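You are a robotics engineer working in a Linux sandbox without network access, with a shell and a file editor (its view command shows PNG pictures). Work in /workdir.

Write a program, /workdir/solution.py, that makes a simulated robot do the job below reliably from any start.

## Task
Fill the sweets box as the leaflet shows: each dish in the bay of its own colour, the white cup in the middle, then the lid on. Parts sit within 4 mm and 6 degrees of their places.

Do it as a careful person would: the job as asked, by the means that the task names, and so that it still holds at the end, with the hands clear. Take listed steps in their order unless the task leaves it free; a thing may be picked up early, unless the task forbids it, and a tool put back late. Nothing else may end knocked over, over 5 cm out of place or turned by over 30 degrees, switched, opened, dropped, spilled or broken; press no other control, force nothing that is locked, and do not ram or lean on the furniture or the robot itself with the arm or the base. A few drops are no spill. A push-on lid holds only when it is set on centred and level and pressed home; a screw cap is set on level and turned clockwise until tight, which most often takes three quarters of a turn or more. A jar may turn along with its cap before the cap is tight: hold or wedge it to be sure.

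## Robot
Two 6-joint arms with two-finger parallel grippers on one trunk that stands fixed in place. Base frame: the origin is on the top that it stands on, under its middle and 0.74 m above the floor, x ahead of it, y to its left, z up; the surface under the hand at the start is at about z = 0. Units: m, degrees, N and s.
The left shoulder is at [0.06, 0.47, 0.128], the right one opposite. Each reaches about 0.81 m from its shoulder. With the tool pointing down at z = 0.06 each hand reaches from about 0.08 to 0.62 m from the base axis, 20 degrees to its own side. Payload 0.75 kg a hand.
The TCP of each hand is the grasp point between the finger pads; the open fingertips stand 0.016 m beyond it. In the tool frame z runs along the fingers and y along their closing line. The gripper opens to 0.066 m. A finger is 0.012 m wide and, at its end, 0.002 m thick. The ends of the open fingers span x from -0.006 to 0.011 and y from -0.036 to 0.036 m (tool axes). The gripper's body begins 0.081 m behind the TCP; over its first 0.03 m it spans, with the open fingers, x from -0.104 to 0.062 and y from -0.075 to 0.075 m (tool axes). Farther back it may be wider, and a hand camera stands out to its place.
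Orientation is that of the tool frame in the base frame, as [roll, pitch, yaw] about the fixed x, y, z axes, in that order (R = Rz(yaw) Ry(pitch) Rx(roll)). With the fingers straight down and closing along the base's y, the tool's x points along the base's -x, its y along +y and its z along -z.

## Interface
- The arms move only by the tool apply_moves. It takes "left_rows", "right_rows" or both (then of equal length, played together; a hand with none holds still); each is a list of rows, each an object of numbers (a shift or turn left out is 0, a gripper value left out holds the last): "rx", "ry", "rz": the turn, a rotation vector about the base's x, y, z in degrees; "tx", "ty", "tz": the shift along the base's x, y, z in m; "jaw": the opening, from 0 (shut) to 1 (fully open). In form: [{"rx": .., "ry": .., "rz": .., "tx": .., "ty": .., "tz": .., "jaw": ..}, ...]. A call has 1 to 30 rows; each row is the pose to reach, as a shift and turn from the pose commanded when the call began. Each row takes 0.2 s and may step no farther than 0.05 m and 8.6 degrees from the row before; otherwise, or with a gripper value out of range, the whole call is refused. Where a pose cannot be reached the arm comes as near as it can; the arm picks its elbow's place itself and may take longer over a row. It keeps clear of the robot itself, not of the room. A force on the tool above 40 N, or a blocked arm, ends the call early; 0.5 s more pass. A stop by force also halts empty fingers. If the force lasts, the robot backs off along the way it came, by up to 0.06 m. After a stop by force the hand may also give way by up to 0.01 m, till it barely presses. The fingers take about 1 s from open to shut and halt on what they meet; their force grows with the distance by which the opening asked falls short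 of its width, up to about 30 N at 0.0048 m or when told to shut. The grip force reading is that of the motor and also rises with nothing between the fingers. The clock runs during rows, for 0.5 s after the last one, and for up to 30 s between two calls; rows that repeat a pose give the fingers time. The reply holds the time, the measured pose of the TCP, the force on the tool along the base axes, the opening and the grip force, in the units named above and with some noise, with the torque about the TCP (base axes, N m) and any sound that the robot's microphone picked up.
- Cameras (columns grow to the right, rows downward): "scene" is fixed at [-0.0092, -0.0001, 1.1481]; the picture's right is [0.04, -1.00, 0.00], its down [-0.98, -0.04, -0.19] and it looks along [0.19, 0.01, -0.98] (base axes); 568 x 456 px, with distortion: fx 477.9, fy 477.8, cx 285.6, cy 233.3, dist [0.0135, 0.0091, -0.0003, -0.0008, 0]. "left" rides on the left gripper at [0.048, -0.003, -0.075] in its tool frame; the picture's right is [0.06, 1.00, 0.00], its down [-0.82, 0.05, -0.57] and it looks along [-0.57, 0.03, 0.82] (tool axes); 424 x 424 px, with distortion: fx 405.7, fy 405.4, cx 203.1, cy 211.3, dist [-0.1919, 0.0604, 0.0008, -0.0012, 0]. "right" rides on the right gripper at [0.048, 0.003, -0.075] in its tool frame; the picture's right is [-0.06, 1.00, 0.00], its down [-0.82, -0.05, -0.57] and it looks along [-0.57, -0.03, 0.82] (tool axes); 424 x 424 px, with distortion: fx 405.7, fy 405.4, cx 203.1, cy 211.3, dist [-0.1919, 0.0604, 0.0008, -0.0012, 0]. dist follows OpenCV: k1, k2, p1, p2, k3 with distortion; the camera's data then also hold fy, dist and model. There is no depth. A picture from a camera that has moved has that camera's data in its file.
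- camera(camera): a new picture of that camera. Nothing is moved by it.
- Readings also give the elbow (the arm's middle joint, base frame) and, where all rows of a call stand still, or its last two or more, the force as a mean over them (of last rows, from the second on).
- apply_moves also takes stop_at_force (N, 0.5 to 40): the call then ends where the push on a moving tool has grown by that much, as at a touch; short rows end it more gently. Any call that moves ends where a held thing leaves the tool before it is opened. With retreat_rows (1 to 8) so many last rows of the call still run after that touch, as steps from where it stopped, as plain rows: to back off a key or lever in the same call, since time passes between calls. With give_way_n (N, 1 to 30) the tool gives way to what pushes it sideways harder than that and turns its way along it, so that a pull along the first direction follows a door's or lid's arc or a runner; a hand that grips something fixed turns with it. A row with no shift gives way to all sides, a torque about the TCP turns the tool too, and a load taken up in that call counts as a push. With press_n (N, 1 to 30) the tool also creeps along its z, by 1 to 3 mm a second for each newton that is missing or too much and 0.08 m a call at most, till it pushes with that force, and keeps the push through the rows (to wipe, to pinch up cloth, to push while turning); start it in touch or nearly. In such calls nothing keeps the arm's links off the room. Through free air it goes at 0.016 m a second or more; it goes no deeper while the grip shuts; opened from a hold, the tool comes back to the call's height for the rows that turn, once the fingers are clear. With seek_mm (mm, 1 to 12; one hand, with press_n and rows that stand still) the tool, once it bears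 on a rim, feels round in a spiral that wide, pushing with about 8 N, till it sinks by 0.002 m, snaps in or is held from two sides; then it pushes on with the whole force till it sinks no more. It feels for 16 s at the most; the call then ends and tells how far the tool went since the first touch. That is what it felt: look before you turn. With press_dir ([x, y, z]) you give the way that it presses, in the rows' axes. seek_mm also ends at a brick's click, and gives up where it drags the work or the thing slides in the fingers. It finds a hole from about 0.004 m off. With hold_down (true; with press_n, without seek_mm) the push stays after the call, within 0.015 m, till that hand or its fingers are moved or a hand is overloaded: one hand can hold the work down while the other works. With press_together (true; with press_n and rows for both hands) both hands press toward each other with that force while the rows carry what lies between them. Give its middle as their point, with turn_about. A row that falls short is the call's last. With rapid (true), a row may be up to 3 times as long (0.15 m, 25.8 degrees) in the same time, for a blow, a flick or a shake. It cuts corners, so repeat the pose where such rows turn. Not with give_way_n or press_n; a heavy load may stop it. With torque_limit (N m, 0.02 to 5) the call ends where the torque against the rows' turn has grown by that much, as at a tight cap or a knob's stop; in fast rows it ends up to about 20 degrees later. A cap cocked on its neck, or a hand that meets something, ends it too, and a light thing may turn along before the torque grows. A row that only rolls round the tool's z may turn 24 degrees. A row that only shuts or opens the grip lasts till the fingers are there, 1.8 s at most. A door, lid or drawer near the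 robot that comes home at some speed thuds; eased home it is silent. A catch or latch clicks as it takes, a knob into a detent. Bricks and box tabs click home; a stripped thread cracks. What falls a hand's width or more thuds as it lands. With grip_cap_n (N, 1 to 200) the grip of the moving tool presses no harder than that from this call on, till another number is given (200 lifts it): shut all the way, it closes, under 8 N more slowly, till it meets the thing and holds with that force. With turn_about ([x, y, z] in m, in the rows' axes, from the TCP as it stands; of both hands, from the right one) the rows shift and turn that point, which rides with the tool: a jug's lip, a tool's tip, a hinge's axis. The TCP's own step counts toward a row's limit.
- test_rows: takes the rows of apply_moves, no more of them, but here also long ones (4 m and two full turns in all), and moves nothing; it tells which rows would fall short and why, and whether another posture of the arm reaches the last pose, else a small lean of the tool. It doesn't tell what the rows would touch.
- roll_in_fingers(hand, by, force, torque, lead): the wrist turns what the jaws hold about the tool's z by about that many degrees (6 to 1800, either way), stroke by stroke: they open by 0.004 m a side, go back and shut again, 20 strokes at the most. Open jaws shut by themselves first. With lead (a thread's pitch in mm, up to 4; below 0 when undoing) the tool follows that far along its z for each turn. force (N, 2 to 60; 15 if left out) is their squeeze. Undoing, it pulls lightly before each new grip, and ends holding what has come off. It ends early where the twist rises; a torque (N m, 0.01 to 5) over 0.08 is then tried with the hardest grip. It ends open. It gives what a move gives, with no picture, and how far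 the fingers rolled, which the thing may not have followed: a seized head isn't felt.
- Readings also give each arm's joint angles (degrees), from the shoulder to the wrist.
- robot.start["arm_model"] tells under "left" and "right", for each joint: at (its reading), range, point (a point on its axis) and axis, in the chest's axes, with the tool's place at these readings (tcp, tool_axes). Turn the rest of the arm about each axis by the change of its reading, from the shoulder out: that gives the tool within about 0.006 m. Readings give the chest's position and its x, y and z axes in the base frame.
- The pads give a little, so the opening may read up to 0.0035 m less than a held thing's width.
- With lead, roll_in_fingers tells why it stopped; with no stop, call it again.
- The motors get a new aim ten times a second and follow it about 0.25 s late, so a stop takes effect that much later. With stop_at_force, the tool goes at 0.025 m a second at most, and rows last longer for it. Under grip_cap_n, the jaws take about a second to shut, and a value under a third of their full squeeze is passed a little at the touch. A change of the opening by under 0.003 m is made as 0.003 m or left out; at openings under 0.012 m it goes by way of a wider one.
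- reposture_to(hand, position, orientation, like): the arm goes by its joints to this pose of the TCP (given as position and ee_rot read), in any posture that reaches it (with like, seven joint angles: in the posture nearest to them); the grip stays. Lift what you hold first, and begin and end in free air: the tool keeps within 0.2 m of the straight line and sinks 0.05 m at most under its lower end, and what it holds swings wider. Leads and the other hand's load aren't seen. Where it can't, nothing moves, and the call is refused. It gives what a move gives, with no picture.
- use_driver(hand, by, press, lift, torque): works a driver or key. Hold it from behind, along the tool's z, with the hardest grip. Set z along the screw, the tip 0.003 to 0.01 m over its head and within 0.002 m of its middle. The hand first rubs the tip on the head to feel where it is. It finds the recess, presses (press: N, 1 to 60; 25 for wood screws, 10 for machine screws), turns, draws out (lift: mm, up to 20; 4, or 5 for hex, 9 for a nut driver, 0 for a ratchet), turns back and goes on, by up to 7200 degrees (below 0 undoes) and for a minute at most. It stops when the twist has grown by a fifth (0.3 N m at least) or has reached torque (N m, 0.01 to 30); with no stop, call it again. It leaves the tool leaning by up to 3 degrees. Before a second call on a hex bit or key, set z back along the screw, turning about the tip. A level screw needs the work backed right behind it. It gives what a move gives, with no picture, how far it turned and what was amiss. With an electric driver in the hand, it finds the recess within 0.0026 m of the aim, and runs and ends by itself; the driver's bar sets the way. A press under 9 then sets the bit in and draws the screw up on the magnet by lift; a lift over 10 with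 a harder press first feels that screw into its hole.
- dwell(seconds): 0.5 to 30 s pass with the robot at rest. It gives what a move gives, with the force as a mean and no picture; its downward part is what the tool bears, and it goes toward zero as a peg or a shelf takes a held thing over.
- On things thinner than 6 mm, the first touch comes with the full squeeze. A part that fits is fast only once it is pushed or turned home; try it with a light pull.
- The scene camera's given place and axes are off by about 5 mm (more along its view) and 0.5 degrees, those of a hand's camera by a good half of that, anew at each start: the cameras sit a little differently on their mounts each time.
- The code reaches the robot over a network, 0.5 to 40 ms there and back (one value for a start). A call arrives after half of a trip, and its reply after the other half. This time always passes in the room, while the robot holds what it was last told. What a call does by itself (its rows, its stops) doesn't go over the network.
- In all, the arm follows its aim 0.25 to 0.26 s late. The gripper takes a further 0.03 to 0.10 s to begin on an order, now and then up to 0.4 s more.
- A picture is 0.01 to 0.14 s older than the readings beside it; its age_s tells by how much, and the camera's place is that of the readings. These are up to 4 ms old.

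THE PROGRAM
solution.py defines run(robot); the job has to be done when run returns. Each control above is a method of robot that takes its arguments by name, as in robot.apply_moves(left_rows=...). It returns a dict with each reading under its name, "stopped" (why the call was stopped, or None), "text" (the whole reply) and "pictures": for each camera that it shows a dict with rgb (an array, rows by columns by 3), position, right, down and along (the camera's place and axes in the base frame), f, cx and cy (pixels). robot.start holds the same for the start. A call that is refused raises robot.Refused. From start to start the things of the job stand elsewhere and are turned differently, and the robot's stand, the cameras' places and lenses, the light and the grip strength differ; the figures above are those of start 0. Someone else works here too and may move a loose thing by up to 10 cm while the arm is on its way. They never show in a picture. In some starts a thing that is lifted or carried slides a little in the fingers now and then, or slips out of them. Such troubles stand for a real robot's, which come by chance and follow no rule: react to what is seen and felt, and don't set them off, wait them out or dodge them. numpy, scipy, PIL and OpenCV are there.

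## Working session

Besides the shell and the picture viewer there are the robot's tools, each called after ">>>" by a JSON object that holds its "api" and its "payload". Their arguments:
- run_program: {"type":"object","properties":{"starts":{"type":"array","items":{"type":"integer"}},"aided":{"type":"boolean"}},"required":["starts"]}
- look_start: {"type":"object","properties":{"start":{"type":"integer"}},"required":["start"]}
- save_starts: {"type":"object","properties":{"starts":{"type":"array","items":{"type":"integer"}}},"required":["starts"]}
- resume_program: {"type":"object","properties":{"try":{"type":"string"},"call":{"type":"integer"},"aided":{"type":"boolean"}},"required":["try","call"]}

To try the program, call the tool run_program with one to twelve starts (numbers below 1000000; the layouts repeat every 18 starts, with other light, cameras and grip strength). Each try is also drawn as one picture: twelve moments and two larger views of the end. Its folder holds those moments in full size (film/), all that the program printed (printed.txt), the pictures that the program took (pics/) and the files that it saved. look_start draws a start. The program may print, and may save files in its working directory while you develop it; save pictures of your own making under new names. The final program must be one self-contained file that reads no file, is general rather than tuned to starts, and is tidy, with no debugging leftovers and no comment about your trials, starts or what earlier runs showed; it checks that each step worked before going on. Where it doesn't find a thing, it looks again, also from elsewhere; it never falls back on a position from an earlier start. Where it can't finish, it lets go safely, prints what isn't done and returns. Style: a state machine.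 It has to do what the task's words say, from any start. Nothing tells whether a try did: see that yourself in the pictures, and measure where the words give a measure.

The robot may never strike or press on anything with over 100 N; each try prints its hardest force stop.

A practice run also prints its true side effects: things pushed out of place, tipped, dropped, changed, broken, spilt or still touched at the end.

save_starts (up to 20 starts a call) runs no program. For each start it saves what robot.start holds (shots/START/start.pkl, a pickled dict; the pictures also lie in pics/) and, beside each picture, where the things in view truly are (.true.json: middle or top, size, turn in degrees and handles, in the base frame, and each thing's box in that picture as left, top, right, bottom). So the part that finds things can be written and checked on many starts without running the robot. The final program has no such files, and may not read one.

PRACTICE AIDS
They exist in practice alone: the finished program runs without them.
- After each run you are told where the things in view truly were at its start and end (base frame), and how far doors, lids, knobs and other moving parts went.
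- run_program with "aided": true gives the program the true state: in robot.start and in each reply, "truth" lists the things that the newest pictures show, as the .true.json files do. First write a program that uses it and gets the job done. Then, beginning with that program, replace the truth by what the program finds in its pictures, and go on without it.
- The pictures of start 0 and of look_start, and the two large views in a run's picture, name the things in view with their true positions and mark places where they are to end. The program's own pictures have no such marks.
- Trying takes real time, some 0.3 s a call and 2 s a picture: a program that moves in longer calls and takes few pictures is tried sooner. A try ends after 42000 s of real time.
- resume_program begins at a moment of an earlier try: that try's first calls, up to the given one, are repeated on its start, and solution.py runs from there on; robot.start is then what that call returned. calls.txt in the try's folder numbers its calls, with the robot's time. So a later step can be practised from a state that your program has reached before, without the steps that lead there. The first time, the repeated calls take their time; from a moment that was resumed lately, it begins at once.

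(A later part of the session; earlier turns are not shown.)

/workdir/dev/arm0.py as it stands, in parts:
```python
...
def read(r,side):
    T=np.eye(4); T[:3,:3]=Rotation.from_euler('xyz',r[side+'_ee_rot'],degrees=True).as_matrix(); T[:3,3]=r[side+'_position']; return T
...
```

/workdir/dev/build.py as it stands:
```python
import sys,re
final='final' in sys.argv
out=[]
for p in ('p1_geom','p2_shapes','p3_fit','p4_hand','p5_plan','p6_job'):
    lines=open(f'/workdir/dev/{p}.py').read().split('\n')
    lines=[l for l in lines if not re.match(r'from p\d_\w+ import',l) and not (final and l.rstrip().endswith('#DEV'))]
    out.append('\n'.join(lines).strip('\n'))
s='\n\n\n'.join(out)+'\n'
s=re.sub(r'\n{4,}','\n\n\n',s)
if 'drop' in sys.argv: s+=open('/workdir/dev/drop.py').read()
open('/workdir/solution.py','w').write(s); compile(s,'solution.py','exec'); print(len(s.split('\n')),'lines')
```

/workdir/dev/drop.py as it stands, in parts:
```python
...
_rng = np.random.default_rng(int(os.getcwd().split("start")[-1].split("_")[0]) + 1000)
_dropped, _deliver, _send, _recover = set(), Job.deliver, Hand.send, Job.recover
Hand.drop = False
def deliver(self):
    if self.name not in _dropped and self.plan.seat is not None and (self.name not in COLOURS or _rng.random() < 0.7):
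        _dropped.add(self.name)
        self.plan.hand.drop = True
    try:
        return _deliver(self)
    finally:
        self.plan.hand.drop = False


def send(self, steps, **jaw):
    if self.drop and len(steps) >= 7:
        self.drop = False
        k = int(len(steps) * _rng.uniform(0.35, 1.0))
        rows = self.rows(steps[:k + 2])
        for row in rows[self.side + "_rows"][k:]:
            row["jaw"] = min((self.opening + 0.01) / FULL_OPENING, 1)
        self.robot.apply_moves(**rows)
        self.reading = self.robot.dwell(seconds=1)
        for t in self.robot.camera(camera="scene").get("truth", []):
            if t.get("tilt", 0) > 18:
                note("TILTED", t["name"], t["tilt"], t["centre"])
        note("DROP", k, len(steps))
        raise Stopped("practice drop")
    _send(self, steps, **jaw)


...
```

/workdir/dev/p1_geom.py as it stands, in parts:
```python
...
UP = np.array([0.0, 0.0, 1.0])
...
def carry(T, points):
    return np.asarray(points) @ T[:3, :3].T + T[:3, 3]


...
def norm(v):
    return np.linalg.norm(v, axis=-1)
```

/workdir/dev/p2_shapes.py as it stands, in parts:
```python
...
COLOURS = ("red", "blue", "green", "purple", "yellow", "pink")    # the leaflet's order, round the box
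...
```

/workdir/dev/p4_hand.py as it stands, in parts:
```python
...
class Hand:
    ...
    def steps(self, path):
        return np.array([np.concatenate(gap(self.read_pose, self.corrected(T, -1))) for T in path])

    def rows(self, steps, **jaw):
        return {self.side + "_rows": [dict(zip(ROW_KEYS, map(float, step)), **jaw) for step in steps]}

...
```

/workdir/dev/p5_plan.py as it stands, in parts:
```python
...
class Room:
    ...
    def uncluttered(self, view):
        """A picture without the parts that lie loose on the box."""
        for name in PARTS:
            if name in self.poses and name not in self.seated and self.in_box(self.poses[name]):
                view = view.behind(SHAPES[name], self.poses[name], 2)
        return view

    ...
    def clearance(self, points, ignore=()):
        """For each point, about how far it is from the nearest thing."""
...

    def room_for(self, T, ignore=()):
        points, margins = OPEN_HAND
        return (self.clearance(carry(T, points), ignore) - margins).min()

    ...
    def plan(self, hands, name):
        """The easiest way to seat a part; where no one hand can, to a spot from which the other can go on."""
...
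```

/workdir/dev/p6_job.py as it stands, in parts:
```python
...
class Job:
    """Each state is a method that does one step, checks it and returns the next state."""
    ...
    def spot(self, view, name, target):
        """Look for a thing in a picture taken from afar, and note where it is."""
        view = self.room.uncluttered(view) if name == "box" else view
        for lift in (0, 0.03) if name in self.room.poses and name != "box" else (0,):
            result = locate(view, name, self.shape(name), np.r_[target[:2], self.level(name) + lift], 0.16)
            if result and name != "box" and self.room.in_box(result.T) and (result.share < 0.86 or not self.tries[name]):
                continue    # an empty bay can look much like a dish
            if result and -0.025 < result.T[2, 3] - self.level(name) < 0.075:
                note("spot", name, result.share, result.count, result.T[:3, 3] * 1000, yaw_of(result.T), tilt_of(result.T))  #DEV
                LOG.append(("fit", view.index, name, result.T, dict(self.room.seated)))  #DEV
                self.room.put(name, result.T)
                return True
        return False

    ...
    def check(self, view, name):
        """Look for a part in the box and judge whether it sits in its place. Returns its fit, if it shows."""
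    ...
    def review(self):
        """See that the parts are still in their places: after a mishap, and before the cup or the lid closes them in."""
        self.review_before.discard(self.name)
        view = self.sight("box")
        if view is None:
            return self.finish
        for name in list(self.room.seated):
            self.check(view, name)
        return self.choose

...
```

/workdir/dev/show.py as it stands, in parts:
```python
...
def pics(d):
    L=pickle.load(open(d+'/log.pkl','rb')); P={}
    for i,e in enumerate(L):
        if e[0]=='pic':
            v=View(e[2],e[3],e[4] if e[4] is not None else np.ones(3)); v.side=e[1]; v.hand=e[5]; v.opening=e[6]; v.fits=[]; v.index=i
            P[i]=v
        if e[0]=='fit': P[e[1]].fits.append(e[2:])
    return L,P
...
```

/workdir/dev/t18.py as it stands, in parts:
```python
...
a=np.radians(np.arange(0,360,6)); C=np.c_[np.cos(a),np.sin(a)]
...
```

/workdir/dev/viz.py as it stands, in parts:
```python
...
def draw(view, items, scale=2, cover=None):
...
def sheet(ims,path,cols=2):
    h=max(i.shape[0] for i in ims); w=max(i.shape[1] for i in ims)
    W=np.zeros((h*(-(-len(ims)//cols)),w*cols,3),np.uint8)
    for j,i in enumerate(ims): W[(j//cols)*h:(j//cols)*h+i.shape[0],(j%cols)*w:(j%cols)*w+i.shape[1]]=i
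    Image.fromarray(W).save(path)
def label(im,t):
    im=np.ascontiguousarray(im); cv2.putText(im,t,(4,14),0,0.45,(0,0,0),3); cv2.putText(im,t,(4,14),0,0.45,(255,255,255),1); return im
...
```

>>> {"api": "run_program", "payload": {"starts": [0,1,2,3,4,5,6,7], "aided": true}}

```text
start 0: the program ran to its end; ended at 1123 s after 662 calls; force stops 0; side effects: none; picture: runs/022_start0/film.png
truly, at the start (base frame, m): lacquer sweets box middle [0.323, -0.035, 0.01], turned -88.0 degrees; candied coconut dish middle [0.125, 0.288, 0.015], turned -54.0 degrees; candied ginger dish middle [0.121, 0.142, 0.015], turned -93.0 degrees; candied kumquat dish middle [0.405, 0.188, 0.025], turned 90.0 degrees; candied lotus seed dish middle [0.284, 0.409, 0.02], turned -20.0 degrees; candied tamarind dish middle [0.427, 0.322, 0.025], turned 68.0 degrees; candied winter melon dish middle [0.266, 0.219, 0.025], turned -158.0 degrees; melon seed cup middle [0.408, -0.207, 0.032], turned 98.0 degrees; sweets box lid middle [0.31, -0.415, 0.05], turned -176.0 degrees; sweet dish board middle [0.325, 0.25, 0.005], turned -90.0 degrees; sweets box leaflet middle [0.615, 0.011, 0.133], turned -91.0 degrees; sweets lid board middle [0.302, -0.325, 0.005], turned -82.0 degrees
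truly, at the end (base frame, m): lacquer sweets box middle [0.323, -0.036, 0.01], turned -89.0 degrees; candied coconut dish middle [0.378, -0.034, 0.021], turned -88.0 degrees; candied ginger dish middle [0.349, 0.014, 0.021], turned -28.0 degrees; candied kumquat dish middle [0.294, 0.012, 0.021], turned 31.0 degrees; candied lotus seed dish middle [0.268, -0.037, 0.021], turned 91.0 degrees; candied tamarind dish middle [0.296, -0.086, 0.021], turned 152.0 degrees; candied winter melon dish middle [0.351, -0.083, 0.021], turned -148.0 degrees; melon seed cup middle [0.332, -0.163, 0.029], turned 169.0 degrees; sweets box lid middle [0.31, -0.415, 0.05], turned -176.0 degrees; sweets lid board middle [0.302, -0.325, 0.005], turned -82.0 degrees; sweet dish board middle [0.325, 0.25, 0.005], turned -90.0 degrees
Interrupted in step 'deliver': practice drop
Interrupted in step 'deliver': practice drop
Interrupted in step 'deliver': practice drop
Interrupted in step 'deliver': practice drop
Interrupted in step 'deliver': practice drop
Interrupted in step 'deliver': practice drop
Not in place: the white cup, the lid
tries [2, 2, 2, 3, 2, 2, 1, 0] t 1122.9

start 1: the program ran to its end; ended at 801 s after 518 calls; force stops 0; side effects: none; picture: runs/022_start1/film.png
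truly, at the start (base frame, m): lacquer sweets box middle [0.308, -0.067, 0.01], turned -89.0 degrees; candied coconut dish middle [0.275, 0.104, 0.025], turned 18.0 degrees; candied ginger dish middle [0.209, 0.286, 0.021], turned -50.0 degrees; candied kumquat dish middle [0.499, 0.204, 0.025], turned -9.0 degrees; candied lotus seed dish middle [0.359, 0.364, 0.019], turned -158.0 degrees; candied tamarind dish middle [0.35, 0.24, 0.025], turned -40.0 degrees; candied winter melon dish middle [0.174, 0.13, 0.015], turned 75.0 degrees; melon seed cup middle [0.5, -0.083, 0.022], turned 179.0 degrees; sweets box lid middle [0.418, -0.434, 0.049], turned -176.0 degrees; sweet dish board middle [0.375, 0.2, 0.005], turned -90.0 degrees; sweets box leaflet middle [0.645, -0.096, 0.133], turned -91.0 degrees; sweets lid board middle [0.337, -0.338, 0.005], turned -87.0 degrees
truly, at the end (base frame, m): lacquer sweets box middle [0.308, -0.07, 0.01], turned -89.0 degrees; candied coconut dish middle [0.365, -0.07, 0.021], turned -89.0 degrees; candied ginger dish middle [0.335, -0.021, 0.021], turned -29.0 degrees; candied kumquat dish middle [0.279, -0.021, 0.021], turned 31.0 degrees; candied lotus seed dish middle [0.251, -0.072, 0.021], turned 91.0 degrees; candied tamarind dish middle [0.281, -0.121, 0.021], turned 151.0 degrees; candied winter melon dish middle [0.337, -0.119, 0.021], turned -149.0 degrees; melon seed cup middle [0.307, -0.07, 0.028], turned 152.0 degrees; sweets box lid middle [0.309, -0.07, 0.046], turned -149.0 degrees; sweets lid board middle [0.337, -0.338, 0.005], turned -87.0 degrees; sweet dish board middle [0.375, 0.2, 0.005], turned -90.0 degrees
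Interrupted in step 'deliver': practice drop
Interrupted in step 'deliver': practice drop
Interrupted in step 'deliver': practice drop
Interrupted in step 'deliver': practice drop
Interrupted in step 'deliver': practice drop
Interrupted in step 'deliver': practice drop
Interrupted in step 'deliver': practice drop
Interrupted in step 'deliver': practice drop
The box is filled and its lid is on.
tries [2, 2, 2, 2, 2, 2, 1, 2] t 800.8

start 2: the program ran to its end; ended at 922 s after 494 calls; force stops 0; side effects: none; picture: runs/022_start2/film.png
truly, at the start (base frame, m): lacquer sweets box middle [0.358, -0.061, 0.01], turned -94.0 degrees; candied coconut dish middle [0.257, 0.12, 0.025], turned -80.0 degrees; candied ginger dish middle [0.215, 0.318, 0.023], turned 20.0 degrees; candied kumquat dish middle [0.445, 0.299, 0.025], turned 76.0 degrees; candied lotus seed dish middle [0.36, 0.336, 0.025], turned -94.0 degrees; candied tamarind dish middle [0.546, 0.206, 0.022], turned -178.0 degrees; candied winter melon dish middle [0.169, 0.116, 0.015], turned -85.0 degrees; sweets box lid middle [0.39, -0.29, 0.05], turned 1.0 degrees; sweet dish board middle [0.376, 0.206, 0.005], turned -90.0 degrees; sweets box leaflet middle [0.659, -0.084, 0.133], turned -91.0 degrees; sweets lid board middle [0.364, -0.336, 0.005], turned -86.0 degrees
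truly, at the end (base frame, m): lacquer sweets box middle [0.358, -0.063, 0.01], turned -94.0 degrees; candied coconut dish middle [0.415, -0.069, 0.021], turned -94.0 degrees; candied ginger dish middle [0.389, -0.017, 0.021], turned -34.0 degrees; candied kumquat dish middle [0.334, -0.013, 0.021], turned 26.0 degrees; candied lotus seed dish middle [0.302, -0.06, 0.021], turned 86.0 degrees; candied tamarind dish middle [0.382, -0.121, 0.034], turned -18.0 degrees; candied winter melon dish middle [0.169, 0.116, 0.015], turned -85.0 degrees; melon seed cup middle [0.189, -0.36, 0.026], turned -93.0 degrees; sweets box lid middle [0.39, -0.29, 0.05], turned 1.0 degrees; sweets lid board middle [0.364, -0.336, 0.005], turned -86.0 degrees; sweet dish board middle [0.376, 0.206, 0.005], turned -90.0 degrees
Interrupted in step 'deliver': practice drop
Interrupted in step 'deliver': practice drop
Interrupted in step 'deliver': practice drop
Interrupted in step 'deliver': practice drop
Not in place: the yellow dish, the pink dish, the white cup, the lid
tries [3, 1, 2, 2, 2, 0, 0, 0] t 922.4

start 3: the program ran to its end; ended at 1057 s after 583 calls; force stops 0; side effects: none; picture: runs/022_start3/film.png
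truly, at the start (base frame, m): lacquer sweets box middle [0.353, -0.057, 0.01], turned -92.0 degrees; candied coconut dish middle [0.2, 0.15, 0.02], turned 98.0 degrees; candied ginger dish middle [0.373, 0.256, 0.025], turned 5.0 degrees; candied kumquat dish middle [0.316, 0.141, 0.025], turned -166.0 degrees; candied lotus seed dish middle [0.474, 0.373, 0.022], turned -56.0 degrees; candied tamarind dish middle [0.29, 0.373, 0.02], turned -16.0 degrees; candied winter melon dish middle [0.167, -0.006, 0.015], turned -167.0 degrees; melon seed cup middle [0.201, -0.238, 0.027], turned 152.0 degrees; sweets box lid middle [0.425, -0.34, 0.05], turned -90.0 degrees; sweet dish board middle [0.368, 0.218, 0.005], turned -87.0 degrees; sweets lid board middle [0.375, -0.34, 0.005], turned -90.0 degrees; sweets box leaflet middle [0.65, -0.074, 0.133], turned -92.0 degrees
truly, at the end (base frame, m): lacquer sweets box middle [0.353, -0.059, 0.01], turned -92.0 degrees; candied coconut dish middle [0.41, -0.061, 0.021], turned -92.0 degrees; candied ginger dish middle [0.383, -0.013, 0.021], turned -32.0 degrees; candied kumquat dish middle [0.326, -0.01, 0.021], turned 28.0 degrees; candied lotus seed dish middle [0.296, -0.059, 0.021], turned 88.0 degrees; candied tamarind dish middle [0.324, -0.107, 0.021], turned 149.0 degrees; candied winter melon dish middle [0.381, -0.108, 0.021], turned -152.0 degrees; melon seed cup middle [0.353, -0.056, 0.045], turned 130.0 degrees; sweets box lid middle [0.425, -0.34, 0.05], turned -90.0 degrees; sweets lid board middle [0.375, -0.34, 0.005], turned -90.0 degrees; sweet dish board middle [0.368, 0.218, 0.005], turned -87.0 degrees
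Interrupted in step 'deliver': practice drop
Interrupted in step 'deliver': practice drop
Interrupted in step 'deliver': practice drop
Interrupted in step 'deliver': practice drop
Not in place: the white cup, the lid
tries [3, 2, 1, 1, 2, 1, 1, 0] t 1056.6

start 4: the program ran to its end; ended at 634 s after 222 calls; force stops 0; side effects: none; picture: runs/022_start4/film.png
truly, at the start (base frame, m): lacquer sweets box middle [0.327, -0.061, 0.01], turned -87.0 degrees; candied coconut dish middle [0.163, 0.008, 0.015], turned -127.0 degrees; candied ginger dish middle [0.448, 0.266, 0.025], turned 78.0 degrees; candied kumquat dish middle [0.479, 0.078, 0.023], turned 78.0 degrees; candied lotus seed dish middle [0.337, 0.312, 0.025], turned -21.0 degrees; candied tamarind dish middle [0.547, 0.285, 0.02], turned 50.0 degrees; candied winter melon dish middle [0.313, 0.138, 0.025], turned 16.0 degrees; melon seed cup middle [0.249, -0.358, 0.032], turned -118.0 degrees; sweets box lid middle [0.42, -0.331, 0.05], turned -88.0 degrees; sweet dish board middle [0.373, 0.219, 0.005], turned -90.0 degrees; sweets lid board middle [0.37, -0.333, 0.005], turned -88.0 degrees; sweets box leaflet middle [0.65, -0.064, 0.133], turned -92.0 degrees
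truly, at the end (base frame, m): lacquer sweets box middle [0.328, -0.061, 0.01], turned -87.0 degrees; candied coconut dish middle [0.203, 0.087, 0.021], turned 145.0 degrees; candied ginger dish middle [0.448, 0.266, 0.025], turned 78.0 degrees; candied kumquat dish middle [0.479, 0.078, 0.023], turned 78.0 degrees; candied lotus seed dish middle [0.337, 0.312, 0.025], turned -21.0 degrees; candied tamarind dish middle [0.547, 0.285, 0.02], turned 50.0 degrees; candied winter melon dish middle [0.313, 0.138, 0.025], turned 16.0 degrees; melon seed cup middle [0.249, -0.358, 0.032], turned -118.0 degrees; sweets box lid middle [0.42, -0.331, 0.05], turned -88.0 degrees; sweets lid board middle [0.37, -0.333, 0.005], turned -88.0 degrees; sweet dish board middle [0.373, 0.219, 0.005], turned -90.0 degrees
Interrupted in step 'deliver': practice drop
Not in place: the red dish, the blue dish, the green dish, the purple dish, the yellow dish, the pink dish, the white cup, the lid
tries [1, 0, 0, 0, 0, 0, 0, 0] t 634.4

start 5: the program ran to its end; ended at 753 s after 546 calls; force stops 0; side effects: none; picture: runs/022_start5/film.png
truly, at the start (base frame, m): lacquer sweets box middle [0.276, -0.051, 0.01], turned -83.0 degrees; candied coconut dish middle [0.496, 0.258, 0.022], turned -17.0 degrees; candied ginger dish middle [0.245, 0.335, 0.025], turned -49.0 degrees; candied kumquat dish middle [0.444, -0.026, 0.015], turned -80.0 degrees; candied lotus seed dish middle [0.368, 0.206, 0.025], turned -6.0 degrees; candied tamarind dish middle [0.217, 0.219, 0.025], turned 15.0 degrees; candied winter melon dish middle [0.422, 0.403, 0.02], turned -173.0 degrees; melon seed cup middle [0.171, -0.348, 0.032], turned 70.0 degrees; sweets box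 lid middle [0.349, -0.392, 0.05], turned -106.0 degrees; sweet dish board middle [0.325, 0.25, 0.005], turned -90.0 degrees; sweets box leaflet middle [0.596, -0.042, 0.133], turned -88.0 degrees; sweets lid board middle [0.312, -0.321, 0.005], turned -89.0 degrees
truly, at the end (base frame, m): lacquer sweets box middle [0.278, -0.051, 0.01], turned -83.0 degrees; candied coconut dish middle [0.334, -0.045, 0.021], turned -83.0 degrees; candied ginger dish middle [0.301, 0.001, 0.021], turned -23.0 degrees; candied kumquat dish middle [0.244, -0.006, 0.021], turned 38.0 degrees; candied lotus seed dish middle [0.222, -0.059, 0.021], turned 97.0 degrees; candied tamarind dish middle [0.257, -0.103, 0.021], turned 157.0 degrees; candied winter melon dish middle [0.312, -0.095, 0.021], turned -143.0 degrees; melon seed cup middle [0.278, -0.051, 0.028], turned 38.0 degrees; sweets box lid middle [0.279, -0.051, 0.046], turned -143.0 degrees; sweets lid board middle [0.312, -0.321, 0.005], turned -89.0 degrees; sweet dish board middle [0.325, 0.25, 0.005], turned -90.0 degrees
Interrupted in step 'deliver': practice drop
Interrupted in step 'deliver': practice drop
Interrupted in step 'deliver': practice drop
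Interrupted in step 'deliver': practice drop
Interrupted in step 'deliver': practice drop
The box is filled and its lid is on.
tries [2, 3, 1, 1, 2, 2, 2, 2] t 752.9

start 6: the program ran to its end; ended at 935 s after 593 calls; force stops 0; side effects: none; picture: runs/022_start6/film.png
truly, at the start (base frame, m): lacquer sweets box middle [0.316, -0.073, 0.01], turned -89.0 degrees; candied coconut dish middle [0.238, 0.098, 0.025], turned 167.0 degrees; candied ginger dish middle [0.223, 0.356, 0.02], turned 164.0 degrees; candied kumquat dish middle [0.416, 0.201, 0.025], turned -76.0 degrees; candied lotus seed dish middle [0.349, 0.337, 0.024], turned 108.0 degrees; candied tamarind dish middle [0.453, 0.345, 0.023], turned -34.0 degrees; candied winter melon dish middle [0.135, 0.075, 0.015], turned 104.0 degrees; melon seed cup middle [0.225, -0.274, 0.032], turned -20.0 degrees; sweets box lid middle [0.367, -0.353, 0.05], turned -88.0 degrees; sweet dish board middle [0.325, 0.2, 0.005], turned -90.0 degrees; sweets box leaflet middle [0.601, -0.043, 0.133], turned -90.0 degrees; sweets lid board middle [0.317, -0.354, 0.005], turned -88.0 degrees
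truly, at the end (base frame, m): lacquer sweets box middle [0.317, -0.072, 0.01], turned -90.0 degrees; candied coconut dish middle [0.374, -0.071, 0.021], turned -90.0 degrees; candied ginger dish middle [0.344, -0.025, 0.021], turned -30.0 degrees; candied kumquat dish middle [0.289, -0.024, 0.021], turned 30.0 degrees; candied lotus seed dish middle [0.261, -0.073, 0.021], turned 90.0 degrees; candied tamarind dish middle [0.29, -0.121, 0.021], turned 150.0 degrees; candied winter melon dish middle [0.346, -0.121, 0.021], turned -149.0 degrees; melon seed cup middle [0.317, -0.073, 0.028], turned -29.0 degrees; sweets box lid middle [0.318, -0.072, 0.046], turned -90.0 degrees; sweets lid board middle [0.317, -0.354, 0.005], turned -88.0 degrees; sweet dish board middle [0.325, 0.2, 0.005], turned -90.0 degrees
Interrupted in step 'deliver': practice drop
Interrupted in step 'deliver': practice drop
Interrupted in step 'grip': stopped in row 6 (left hand): the held thing left the tool; the commanded pose is now the measured one
Interrupted in step 'deliver': practice drop
Interrupted in step 'deliver': practice drop
Interrupted in step 'deliver': practice drop
Interrupted in step 'deliver': practice drop
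Interrupted in step 'deliver': practice drop
The box is filled and its lid is on.
tries [2, 3, 1, 2, 2, 4, 2, 2] t 934.7

start 7: the program ran to its end; ended at 832 s after 578 calls; force stops 0; side effects: none; picture: runs/022_start7/film.png
truly, at the start (base frame, m): lacquer sweets box middle [0.329, -0.06, 0.01], turned -95.0 degrees; candied coconut dish middle [0.472, 0.134, 0.025], turned -106.0 degrees; candied ginger dish middle [0.368, 0.122, 0.025], turned 61.0 degrees; candied kumquat dish middle [0.479, -0.05, 0.015], turned -82.0 degrees; candied lotus seed dish middle [0.181, 0.237, 0.019], turned -49.0 degrees; candied tamarind dish middle [0.457, 0.306, 0.025], turned 156.0 degrees; candied winter melon dish middle [0.231, 0.36, 0.021], turned 1.0 degrees; melon seed cup middle [0.162, -0.284, 0.022], turned -54.0 degrees; sweets box lid middle [0.393, -0.402, 0.05], turned 91.0 degrees; sweet dish board middle [0.368, 0.213, 0.005], turned -91.0 degrees; sweets lid board middle [0.36, -0.362, 0.005], turned -83.0 degrees; sweets box leaflet middle [0.664, -0.051, 0.133], turned -90.0 degrees
truly, at the end (base frame, m): lacquer sweets box middle [0.331, -0.06, 0.01], turned -95.0 degrees; candied coconut dish middle [0.388, -0.064, 0.021], turned -95.0 degrees; candied ginger dish middle [0.364, -0.015, 0.021], turned -35.0 degrees; candied kumquat dish middle [0.306, -0.01, 0.021], turned 25.0 degrees; candied lotus seed dish middle [0.274, -0.056, 0.021], turned 85.0 degrees; candied tamarind dish middle [0.299, -0.107, 0.021], turned 145.0 degrees; candied winter melon dish middle [0.354, -0.111, 0.021], turned -154.0 degrees; melon seed cup middle [0.332, -0.06, 0.028], turned -95.0 degrees; sweets box lid middle [0.332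, -0.061, 0.046], turned 145.0 degrees; sweets lid board middle [0.36, -0.362, 0.005], turned -83.0 degrees; sweet dish board middle [0.368, 0.213, 0.005], turned -91.0 degrees
Interrupted in step 'deliver': practice drop
Interrupted in step 'deliver': practice drop
Interrupted in step 'deliver': practice drop
Interrupted in step 'deliver': practice drop
Interrupted in step 'deliver': practice drop
Interrupted in step 'deliver': practice drop
Interrupted in step 'deliver': practice drop
The box is filled and its lid is on.
tries [2, 2, 1, 3, 3, 2, 2, 2] t 832.0
```

```bash
cd /workdir/dev; for s in 0 1 2 3 4 5 6 7; do echo "== $s"; grep -E 'TILTED|DROP' ../runs/022_start$s/notes.txt | cut -c1-80 | tr '\n' ';'; echo; done; cat > t51.py <<'E'
from show import *
ims=[]
for st in (0,2,3,4):
    L,P=pics(f'/workdir/runs/022_start{st}')
    d=max(i for i,e in enumerate(L) if e[0]=='note' and e[1].startswith('DROP'))
    ids=[i for i in P if i>d and P[i].side!='scene'][:4]
    ims+=[label(draw(P[i],[],1),f'{st}:{i}') for i in ids]
    del L,P
sheet(ims,'/tmp/a.png',4)
E
python t51.py
```

```text
== 0
146 DROP 17 23;361 DROP 7 16;565 DROP 6 13;863 TILTED candied lotus seed dish 20 [0.259, -0.039, 0.029];864 DROP 16 20;1111 DROP 22 25;1615 TILTED melon seed cup 100 [0.332, -0.163, 0.029];1616 DROP 6 12;
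== 1
140 DROP 8 23;343 DROP 18 20;584 DROP 9 19;795 DROP 2 7;1013 DROP 8 19;1338 DROP 12 13;1470 DROP 10 12;1583 DROP 11 22;
== 2
134 TILTED candied coconut dish 29 [0.336, 0.053, 0.025];135 DROP 8 15;585 DROP 11 20;782 DROP 8 19;1053 TILTED candied tamarind dish 176 [0.382, -0.121, 0.034];1054 DROP 23 26;
== 3
154 DROP 9 18;435 DROP 12 16;959 DROP 15 21;1338 TILTED melon seed cup 87 [0.353, -0.056, 0.045];1339 DROP 11 14;
== 4
146 TILTED candied coconut dish 167 [0.203, 0.087, 0.021];147 DROP 6 14;
== 5
140 TILTED candied coconut dish 21 [0.34, -0.048, 0.029];141 DROP 19 20;356 DROP 15 20;869 DROP 16 24;1407 DROP 10 19;1689 DROP 6 7;
== 6
150 TILTED candied coconut dish 19 [0.35, -0.027, 0.029];151 DROP 16 22;387 DROP 10 21;859 DROP 15 26;1101 DROP 5 7;1449 DROP 12 14;1559 DROP 11 14;1937 DROP 2 7;
== 7
156 TILTED candied coconut dish 20 [0.392, -0.064, 0.029];157 DROP 11 13;419 TILTED candied ginger dish 27 [0.36, 0.058, 0.024];420 DROP 10 21;669 DROP 21 23;747 DROP 13 28;1011 DROP 9 26;1478 DROP 11 17;1842 DROP 6 7;
```

View /tmp/a.png

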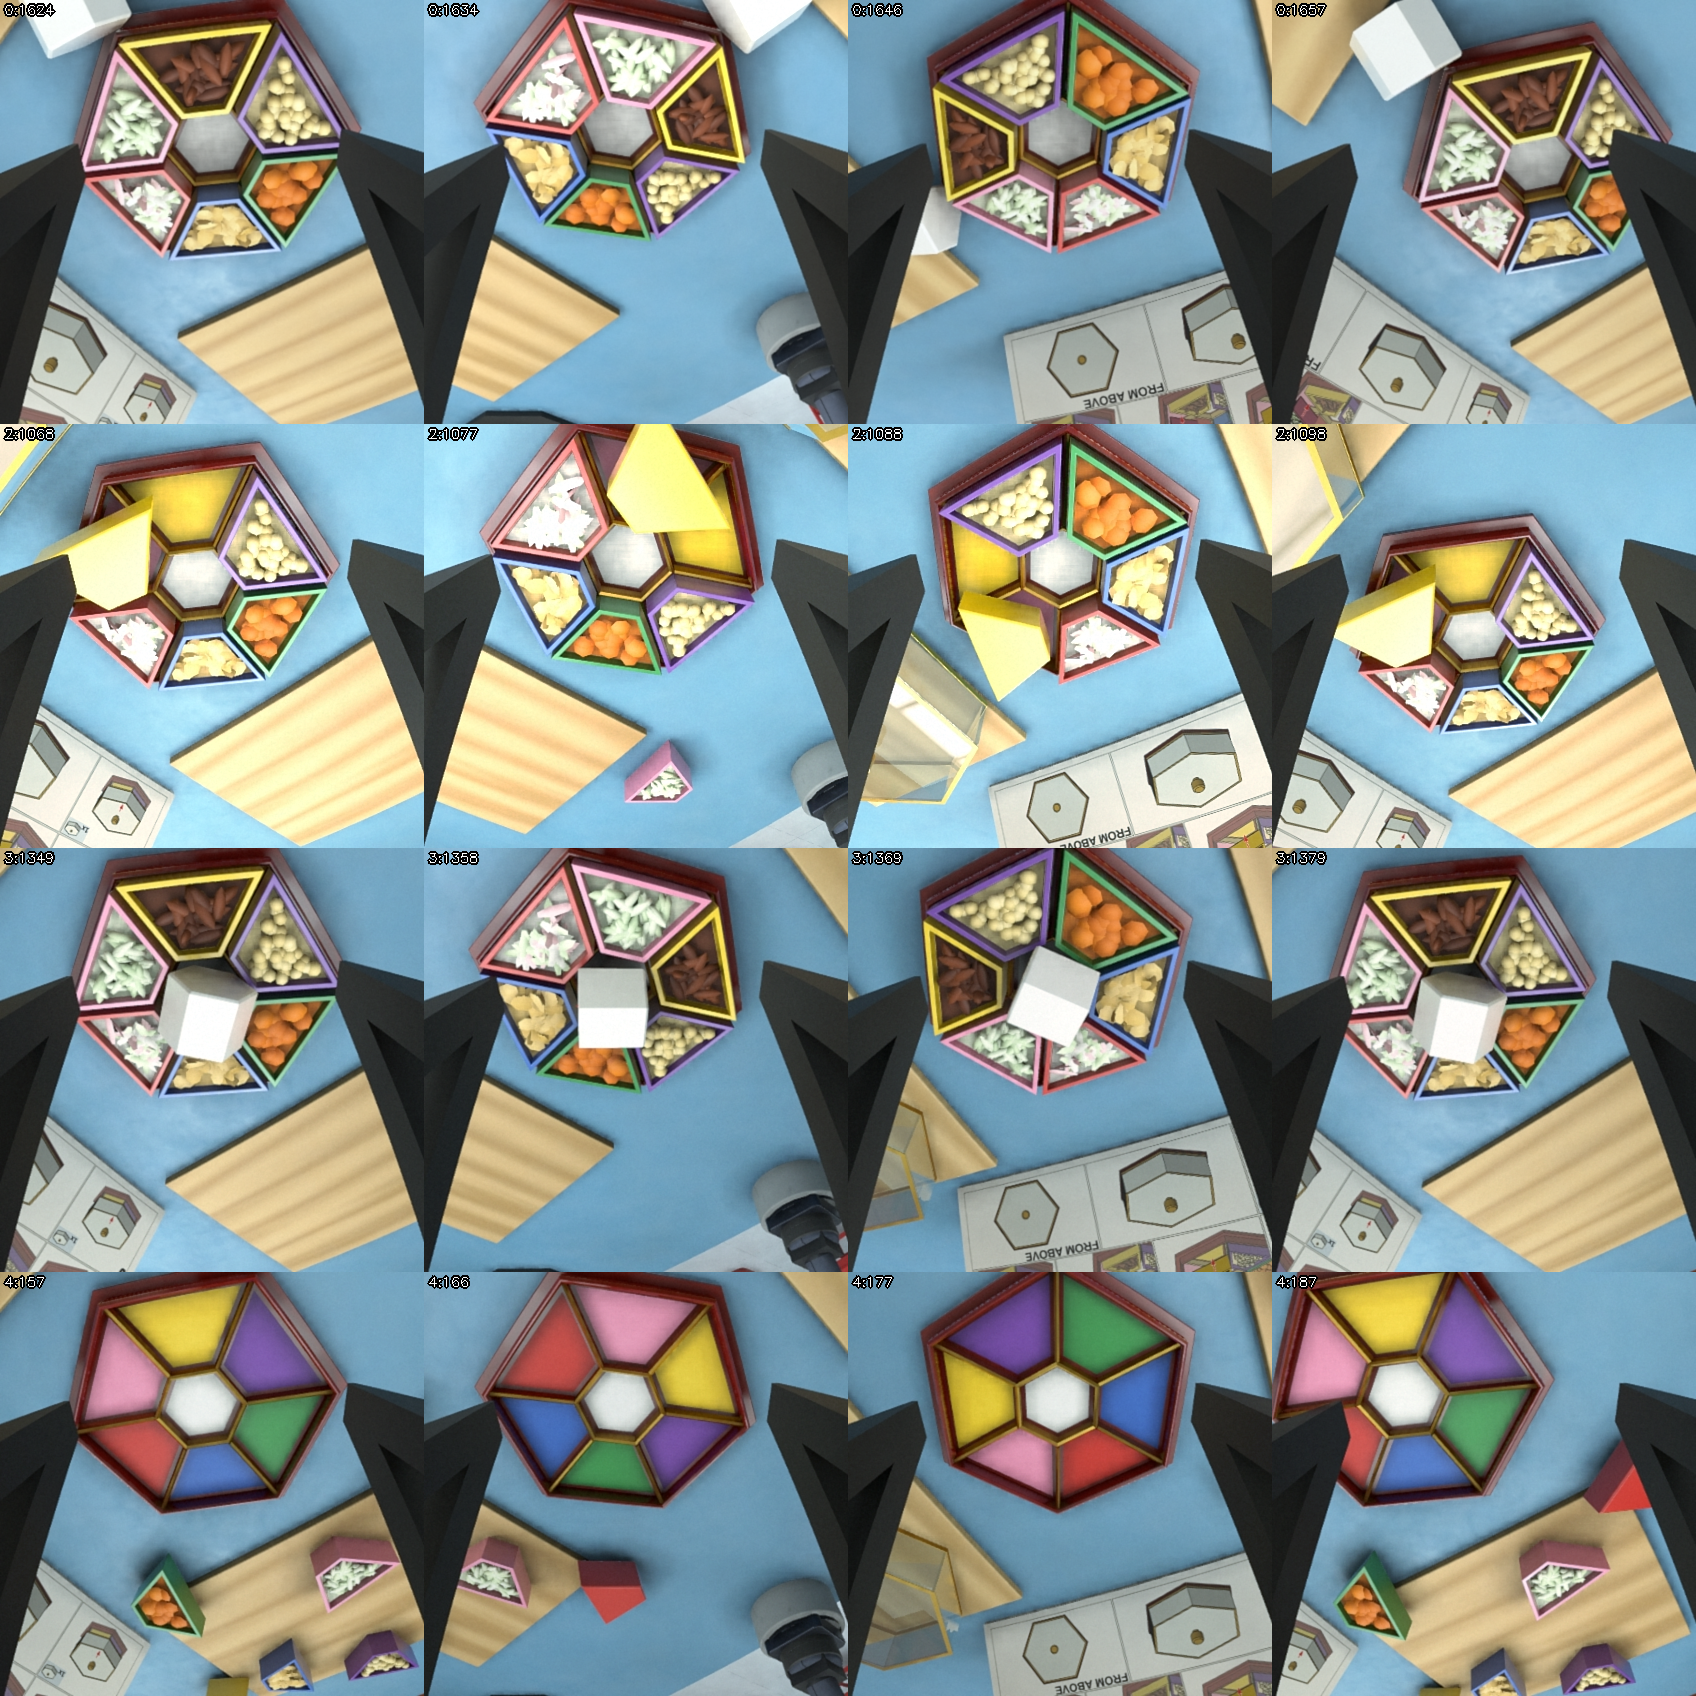

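```bash
cd /workdir/dev; python summ.py 022 | sed -E 's/[0-9]+:STOP\[practice drop\] [0-9]+:recover:[a-z]+ /D /g' | cut -c1-900; for s in 1 5 6 7; do n=$(grep DROP ../runs/022_start$s/notes.txt | tail -1 | cut -d' ' -f1); echo == $s; awk -v n=$n '$1>=n' ../runs/022_start$s/notes.txt | grep -E 'spot|SEAT|plan|LOST|lead' | cut -c1-110 | head -12; done
```

```text
022_start0 tries [2, 2, 2, 3, 2, 2, 1, 0] t 1122.9 | seat xy 67.1 z -11.5..12.4 (0.3) tilt 20.0 yaw 18.5 | D 153:find:red 179:LOST:red 196:LOST:red D 370:find:blue D 572:find:green 712:relay:purple 806:find:purple D 871:find:purple 970:weak:purple:0.78205127 D 1118:find:yellow 1240:weak:box:0.7986111 1315:relay:pink 1395:find:pink D 1621:find:white 1627:LOST:white 1629:weak:white:0.7326733 1637:LOST:white 1639:weak:white:0.7240705 1649:LOST:white 1651:weak:white:0.74725276
022_start1 tries [2, 2, 2, 2, 2, 2, 1, 2] t 800.8 | seat xy 4.5 z -0.5..6.9 (0.0) tilt 16.7 yaw 3.4 | D 149:find:red D 350:find:blue D 591:find:green D 802:find:purple D 1022:find:yellow 1209:relay:pink 1281:find:pink D 1347:find:pink D 1477:find:white D 1588:find:lid
022_start2 tries [3, 1, 2, 2, 2, 0, 0, 0] t 922.4 | seat xy 1.8 z -0.8..0.7 (0.1) tilt 0.8 yaw 0.3 | D 142:find:red 148:LOST:red 150:LOST:red 157:LOST:red 159:LOST:red 168:LOST:red 170:LOST:red 257:LOST:box 259:find_box:red D 592:find:green D 791:find:purple D 1061:find:yellow 1071:LOST:yellow 1073:LOST:yellow 1080:LOST:yellow 1082:LOST:yellow 1091:LOST:yellow 1093:LOST:yellow
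022_start3 tries [3, 2, 1, 1, 2, 1, 1, 0] t 1056.6 | seat xy 1.5 z -0.3..1.6 (0.2) tilt 0.6 yaw 0.5 | D 161:find:red 169:relay:red 245:find:red D 442:find:blue 448:LOST:blue 450:LOST:blue 457:LOST:blue 459:LOST:blue 466:LOST:blue 468:LOST:blue D 968:find:yellow D 1346:find:white 1352:LOST:white 1354:LOST:white 1361:LOST:white 1363:LOST:white 1372:LOST:white 1374:LOST:white
022_start4 tries [1, 0, 0, 0, 0, 0, 0, 0] t 634.4 | seat xy 0.0 z 0.0..0.0 (0.0) tilt 0.0 yaw 0.0 | D 154:find:red 160:LOST:red 162:LOST:red 169:LOST:red 171:LOST:red 180:LOST:red 182:LOST:red
022_start5 tries [2, 3, 1, 1, 2, 2, 2, 2] t 752.9 | seat xy 73.1 z -21.7..9.2 (0.2) tilt 20.4 yaw 11.0 | D 148:find:red 191:weak:box:0.74509805 D 363:find:blue 369:LOST:blue 371:LOST:blue 378:LOST:blue 388:LOST:blue 390:LOST:blue D 878:find:yellow 1077:relay:pink 1160:find:pink D 1414:find:white D 1694:find:lid
022_start6 tries [2, 3, 1, 2, 2, 4, 2, 2] t 934.7 | seat xy 55.7 z -1.2..31.4 (0.2) tilt 19.5 yaw 66.5 | D 158:find:red 168:LOST:red 178:LOST:red 205:LOST:red D 394:find:blue 461:STOP[stopped in row 6 (left hand): the held thing left the t] 462:recover:blue 467:find:blue D 868:find:purple D 1106:find:yellow 1288:relay:pink 1301:LOST:pink 1303:find:pink 1313:relay:pink 1392:find:pink D 1456:find:pink D 1566:find:white 1609:weak:red:0.73626375 1611:weak:red:0.73626375 1644:LOST:pink 1646:LOST:pink 1658:LOST:red 1660:weak:red:0.7373737 1699:weak:box:0.69186044 1783:weak:box:0.7716895 D 1942:find:lid
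022_start7 tries [2, 2, 1, 3, 3, 2, 2, 2] t 832.0 | seat xy 81.8 z -1.1..31.0 (0.4) tilt 19.6 yaw 8.0 | D 164:find:red D 427:find:blue D 676:find:green D 756:find:purple 771:weak:box:0.79234976 D 1020:find:yellow 1188:relay:pink 1260:find:pink D 1485:find:white 1491:LOST:white 1501:LOST:white 1513:LOST:white 1549:LOST:purple 1551:LOST:purple 1555:LOST:yellow 1557:LOST:yellow 1593:LOST:yellow 1595:LOST:yellow 1598:LOST:yellow 1600:find:yellow 1608:LOST:yellow 1610:LOST:yellow 1617:weak:yellow:0.757315 1619:weak:yellow:0.7512134 1630:LOST:white D 1847:find:lid
== 1
1589 lead lid 0 1.00 0 [357.5, -232.4, 59.8]
1593 spot lid 0.9797298 203 [373.0, -285.9, 66.9] 43.85 1.08
1596 plan lid right 0.00 [0.0, 0.0, 0.0] seat
1697 SEAT lid [1.1, 0.4, 1.5] [0.0, -0.1, -0.1]
== 5
1695 lead lid 0 1.00 0 [340.3, -400.1, 59.8]
1699 spot lid 0.99404764 334 [340.8, -406.3, 66.3] 40.55 0.83
1702 plan lid right 0.00 [0.0, 0.0, 0.0] seat
1833 SEAT lid [0.5, -0.0, 2.1] [0.2, 0.1, 0.0]
== 6
1943 lead lid 0 1.00 0 [365.0, -358.0, 59.8]
1947 spot lid 1.0 312 [375.5, -360.5, 67.4] 1.10 0.58
1950 plan lid right 0.00 [0.0, 0.0, 0.0] seat
2054 SEAT lid [0.7, 0.8, 2.2] [0.2, 0.2, -0.1]
== 7
1848 lead lid 0 1.00 0 [396.6, -401.7, 59.8]
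1852 spot lid 1.0 289 [397.1, -400.5, 64.5] -0.07 0.42
1855 plan lid right 0.00 [0.0, 0.0, 0.0] seat
1953 SEAT lid [0.1, -1.1, 2.4] [0.3, 0.4, -0.1]
```

```bash
cd /workdir/dev; awk '$1>=1478 && $1<=1700' ../runs/022_start7/notes.txt | grep -vE ' off | down ' | cut -c1-110; python show.py 022_start7 1510,1545,1592,1614,1629,1650 0.95
```

```text
1478 DROP 11 17
1479 STOP practice drop
1480 STATE recover white right 657.70
1485 STATE find white right 660.80
1489 track box 0.8598485 681 moved [0.3, 0.6, 0.5] [-0.0, -0.4, 0.0]
1491 track white LOST
1493 track white 1.0 121 moved [-35.4, -27.2, 29.5] [0.2, 0.3, -5.4]
1495 SEAT white [-56.4, -59.0, 31.0] [-0.3, 0.6, -7.8]
1499 track box 0.9663573 833 moved [0.1, -0.2, -0.3] [-0.1, -0.3, 0.2]
1501 track white LOST
1503 track white 1.0 46 moved [0.2, -0.0, -0.5] [0.4, -0.7, -0.2]
1505 SEAT white [-56.2, -59.0, 30.4] [0.2, -0.0, -8.0]
1511 track box 0.93835616 822 moved [-0.4, 0.1, -0.9] [0.6, -0.3, -0.0]
1513 track white LOST
1515 track white 0.9782609 90 moved [-0.2, 0.7, 0.6] [-0.3, 0.2, 0.1]
1517 SEAT white [-56.4, -58.2, 31.0] [-0.2, 0.2, -7.9]
1518 STATE choose white right 678.20
1519 STATE review white right 678.20
1520 lead box 0 1.00 0 [333.4, -56.7, -1.5]
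1524 spot box 0.9681881 700 [333.6, -56.2, -0.5] -4.66 0.54
1526 track box 0.96907216 564 moved [-0.1, 0.1, -0.2] [0.4, -0.3, 0.1]
1528 track red 0.98058254 101 moved [0.5, 0.7, 0.7] [-0.0, 0.2, -0.3]
1530 track red 0.98058254 101 moved [0.1, -0.3, 0.4] [0.0, 0.0, -0.2]
1532 SEAT red [0.4, 0.7, 0.7] [-0.0, 0.2, -0.3]
1533 track box 0.9673321 533 moved [0.0, -0.2, 0.3] [0.1, -0.6, -0.0]
1535 track blue 0.9913793 115 moved [0.6, -0.5, 0.3] [0.2, 0.3, -0.1]
1537 track blue 0.9913793 115 moved [0.0, -0.3, 0.2] [0.2, 0.3, -0.1]
1539 SEAT blue [0.6, -0.4, 0.3] [0.1, 0.3, -0.1]
1540 track box 0.9790941 562 moved [-0.2, 0.1, 0.4] [0.3, -0.4, 0.0]
1542 track green 0.990566 105 moved [-0.9, -0.1, -0.5] [-0.1, -0.2, -0.4]
1544 track green 0.990566 105 moved [-0.0, -0.4, -0.4] [-0.1, -0.2, -0.1]
1546 SEAT green [-0.9, -0.2, -0.4] [-0.1, -0.2, -0.4]
1547 track box 0.98006135 639 moved [0.2, 0.0, -0.3] [0.3, -0.5, 0.0]
1549 track purple LOST
1551 track purple LOST
1553 track box 0.9746835 539 moved [0.0, -0.0, 0.0] [0.3, -0.5, -0.0]
1555 track yellow LOST
1557 track yellow LOST
1559 track box 0.97321427 436 moved [0.0, 0.1, -0.1] [0.2, -0.6, -0.1]
1561 track pink 1.0 107 moved [-1.1, -0.4, 0.0] [0.2, 0.2, 0.4]
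1563 track pink 1.0 107 moved [0.1, -0.1, 0.1] [0.2, 0.3, -0.0]
1565 SEAT pink [-1.1, -0.5, 0.1] [0.2, 0.3, 0.4]
1566 STATE choose white right 682.80
1567 plan purple right 0.45 [0.0, 0.0, 0.0] seat
1568 STATE approach purple right 682.80
1574 track box 0.9268293 380 moved [-0.9, 0.3, -0.4] [0.6, -0.1, 0.1]
1576 track purple 0.8039216 164 moved [-0.6, -0.4, 1.0] [-1.0, 0.0, -1.2]
1578 track purple 0.8039216 164 moved [-0.2, 0.1, 0.5] [-1.2, -0.1, -0.9]
1580 SEAT purple [-0.5, -0.4, 1.0] [-1.0, -0.1, -1.2]
1581 STATE choose purple right 690.70
1582 plan yellow right 12.84 [0.0, 24.0, 0.0] seat
1583 STATE approach yellow right 690.70
1591 track box 0.9609756 591 moved [1.8, -2.9, 0.3] [-0.4, 0.2, -0.5]
1593 track yellow LOST
1595 track yellow LOST
1598 track yellow LOST
1600 STATE find yellow right 707.20
1606 track box 0.9606918 611 moved [-0.9, 2.7, -0.5] [0.1, -0.4, 0.5]
1608 track yellow LOST
1610 track yellow LOST
1615 track box 0.939759 702 moved [0.1, -0.6, -0.0] [-0.0, -0.3, 0.3]
1617 track yellow 0.757315 88 moved [-0.3, -1.0, 0.3] [-0.1, -0.1, -0.2]
1619 track yellow 0.7512134 89 moved [1.4, -0.5, 2.8] [-1.1, -0.7, 0.4]
1621 SEAT yellow [-0.2, -1.1, 0.3] [-0.1, -0.1, -0.2]
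1622 STATE choose yellow right 721.30
1623 plan white right 0.00 [0.0, 0.0, 0.0] seat
1624 STATE approach white right 721.30
1628 track box 0.9662338 372 moved [-1.0, 0.8, 0.8] [0.2, -0.3, -0.4]
1630 track white LOST
1632 track white 0.98170733 161 moved [0.1, -0.0, 0.5] [-0.3, -0.4, 0.1]
1634 SEAT white [-56.5, -59.2, 30.5] [0.3, -0.1, -7.9]
1636 track white 0.9946808 187 moved [0.1, 0.1, 0.2] [-0.1, -0.0, -0.0]
1642 track white 1.0 261 moved [-0.9, -0.4, -0.0] [0.1, 0.0, 0.0]
1648 track white 0.9961977 262 moved [0.0, -0.1, 0.1] [-0.1, 0.0, 0.0]
1654 track white 1.0 263 moved [0.1, 0.2, -0.0] [0.0, -0.1, -0.1]
1660 track white 0.9965398 288 moved [0.0, -0.3, -0.0] [0.1, 0.0, -0.0]
1666 track white 0.99352753 307 moved [-0.2, -0.1, 0.0] [-0.0, -0.0, 0.0]
1669 STATE grip white right 732.10
1671 grip 50.30 28.40
1675 track white 0.9843137 251 moved [0.8, 0.7, 0.1] [-0.0, 0.0, -0.1]
1677 STATE deliver white right 735.30
1681 track white 0.96862745 247 moved [0.0, 0.1, -0.0] [-0.2, 0.0, -0.1]
1683 track box 0.9814815 318 moved [0.6, -0.1, 0.0] [0.0, -0.2, 0.0]
1685 STATE lower white right 738.30
1689 track white 0.95686275 244 moved [0.0, -0.0, 0.2] [0.0, 0.1, -0.1]
1691 track box 0.9558011 346 moved [-0.7, -0.9, -0.4] [-0.2, 0.0, 0.0]
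1697 track white 0.9882353 252 moved [-0.0, -0.0, -0.0] [0.0, 0.0, 0.0]
1699 track box 0.9722922 386 moved [-0.4, 0.3, 0.4] [0.0, -0.0, -0.0]
```

View /tmp/a.png

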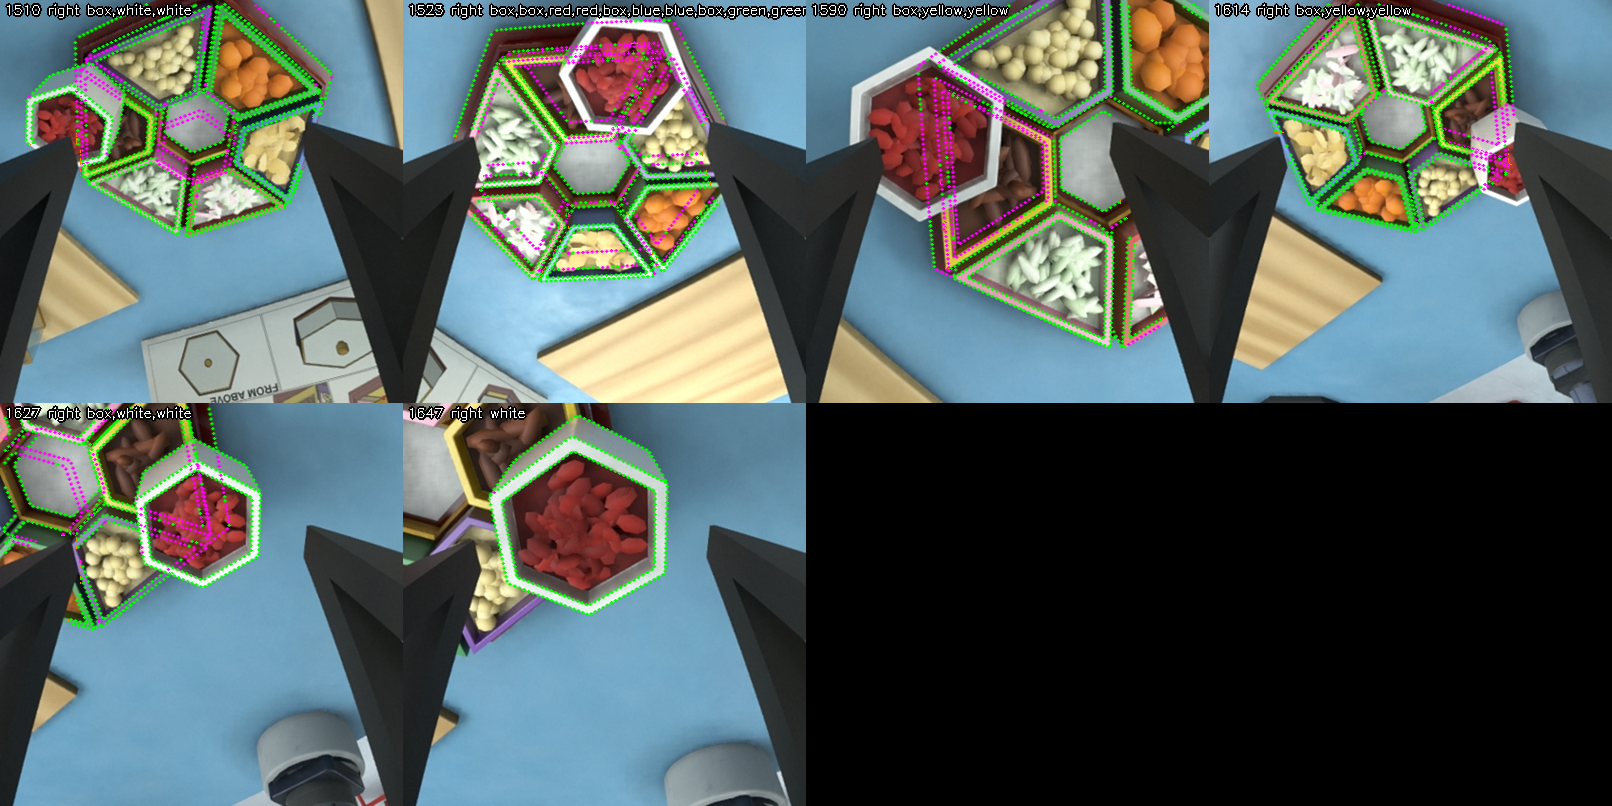

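```bash
cd /workdir/dev; python - <<'E'
def edit(path,pairs):
    s=open(path).read()
    for a,b in pairs:
        assert s.count(a)==1,a
        s=s.replace(a,b)
    open(path,'w').write(s)
edit('p5_plan.py',[('''    def room_for(self, T, ignore=()):
''','''    def covered(self, name):
        """Whether a loose part lies over a seated one."""
        return self.clearance(carry(self.poses[name], [0.01 * UP]), ("box", *self.seated))[0] < 0.012

    def room_for(self, T, ignore=()):
''')])
edit('p6_job.py',[('''        for name in list(self.room.seated):
            self.check(view, name)
''','''        view = self.room.uncluttered(view)
        for name in list(self.room.seated):
            if not self.room.covered(name):
                self.check(view, name)
''')])
edit('drop.py',[("len(steps) >= 7:","norm(np.array(steps)[-1, :2]) > 0.03:"),("_rng.uniform(0.35, 1.0)","_rng.uniform(0.5, 1.0) if self.drop == 'lid' else len(steps) * _rng.uniform(0.7, 1.0)"),
("self.plan.hand.drop = True","self.plan.hand.drop = self.name"),("        self.drop = False\n        k =","        k ="),("        rows = self.rows(steps[:k + 2])","        self.drop = False\n        rows = self.rows(steps[:k + 2])"),
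("if self.name not in _dropped and self.plan.seat is not None and (self.name not in COLOURS or _rng.random() < 0.7):\n        _dropped.add(self.name)",
 "if _dropped.count(self.name) < 1 + (self.name == 'lid') and self.plan.seat is not None and (self.name == 'lid' or _rng.random() < 0.35):\n        _dropped.append(self.name)"),("= set(), Job.deliver","= [], Job.deliver")])
E
python build.py drop; rm -f ../runs/02[012]_*/log.pkl.bak; rm -rf ../runs/02[01]_*/pics
```

```text
1599 lines
```

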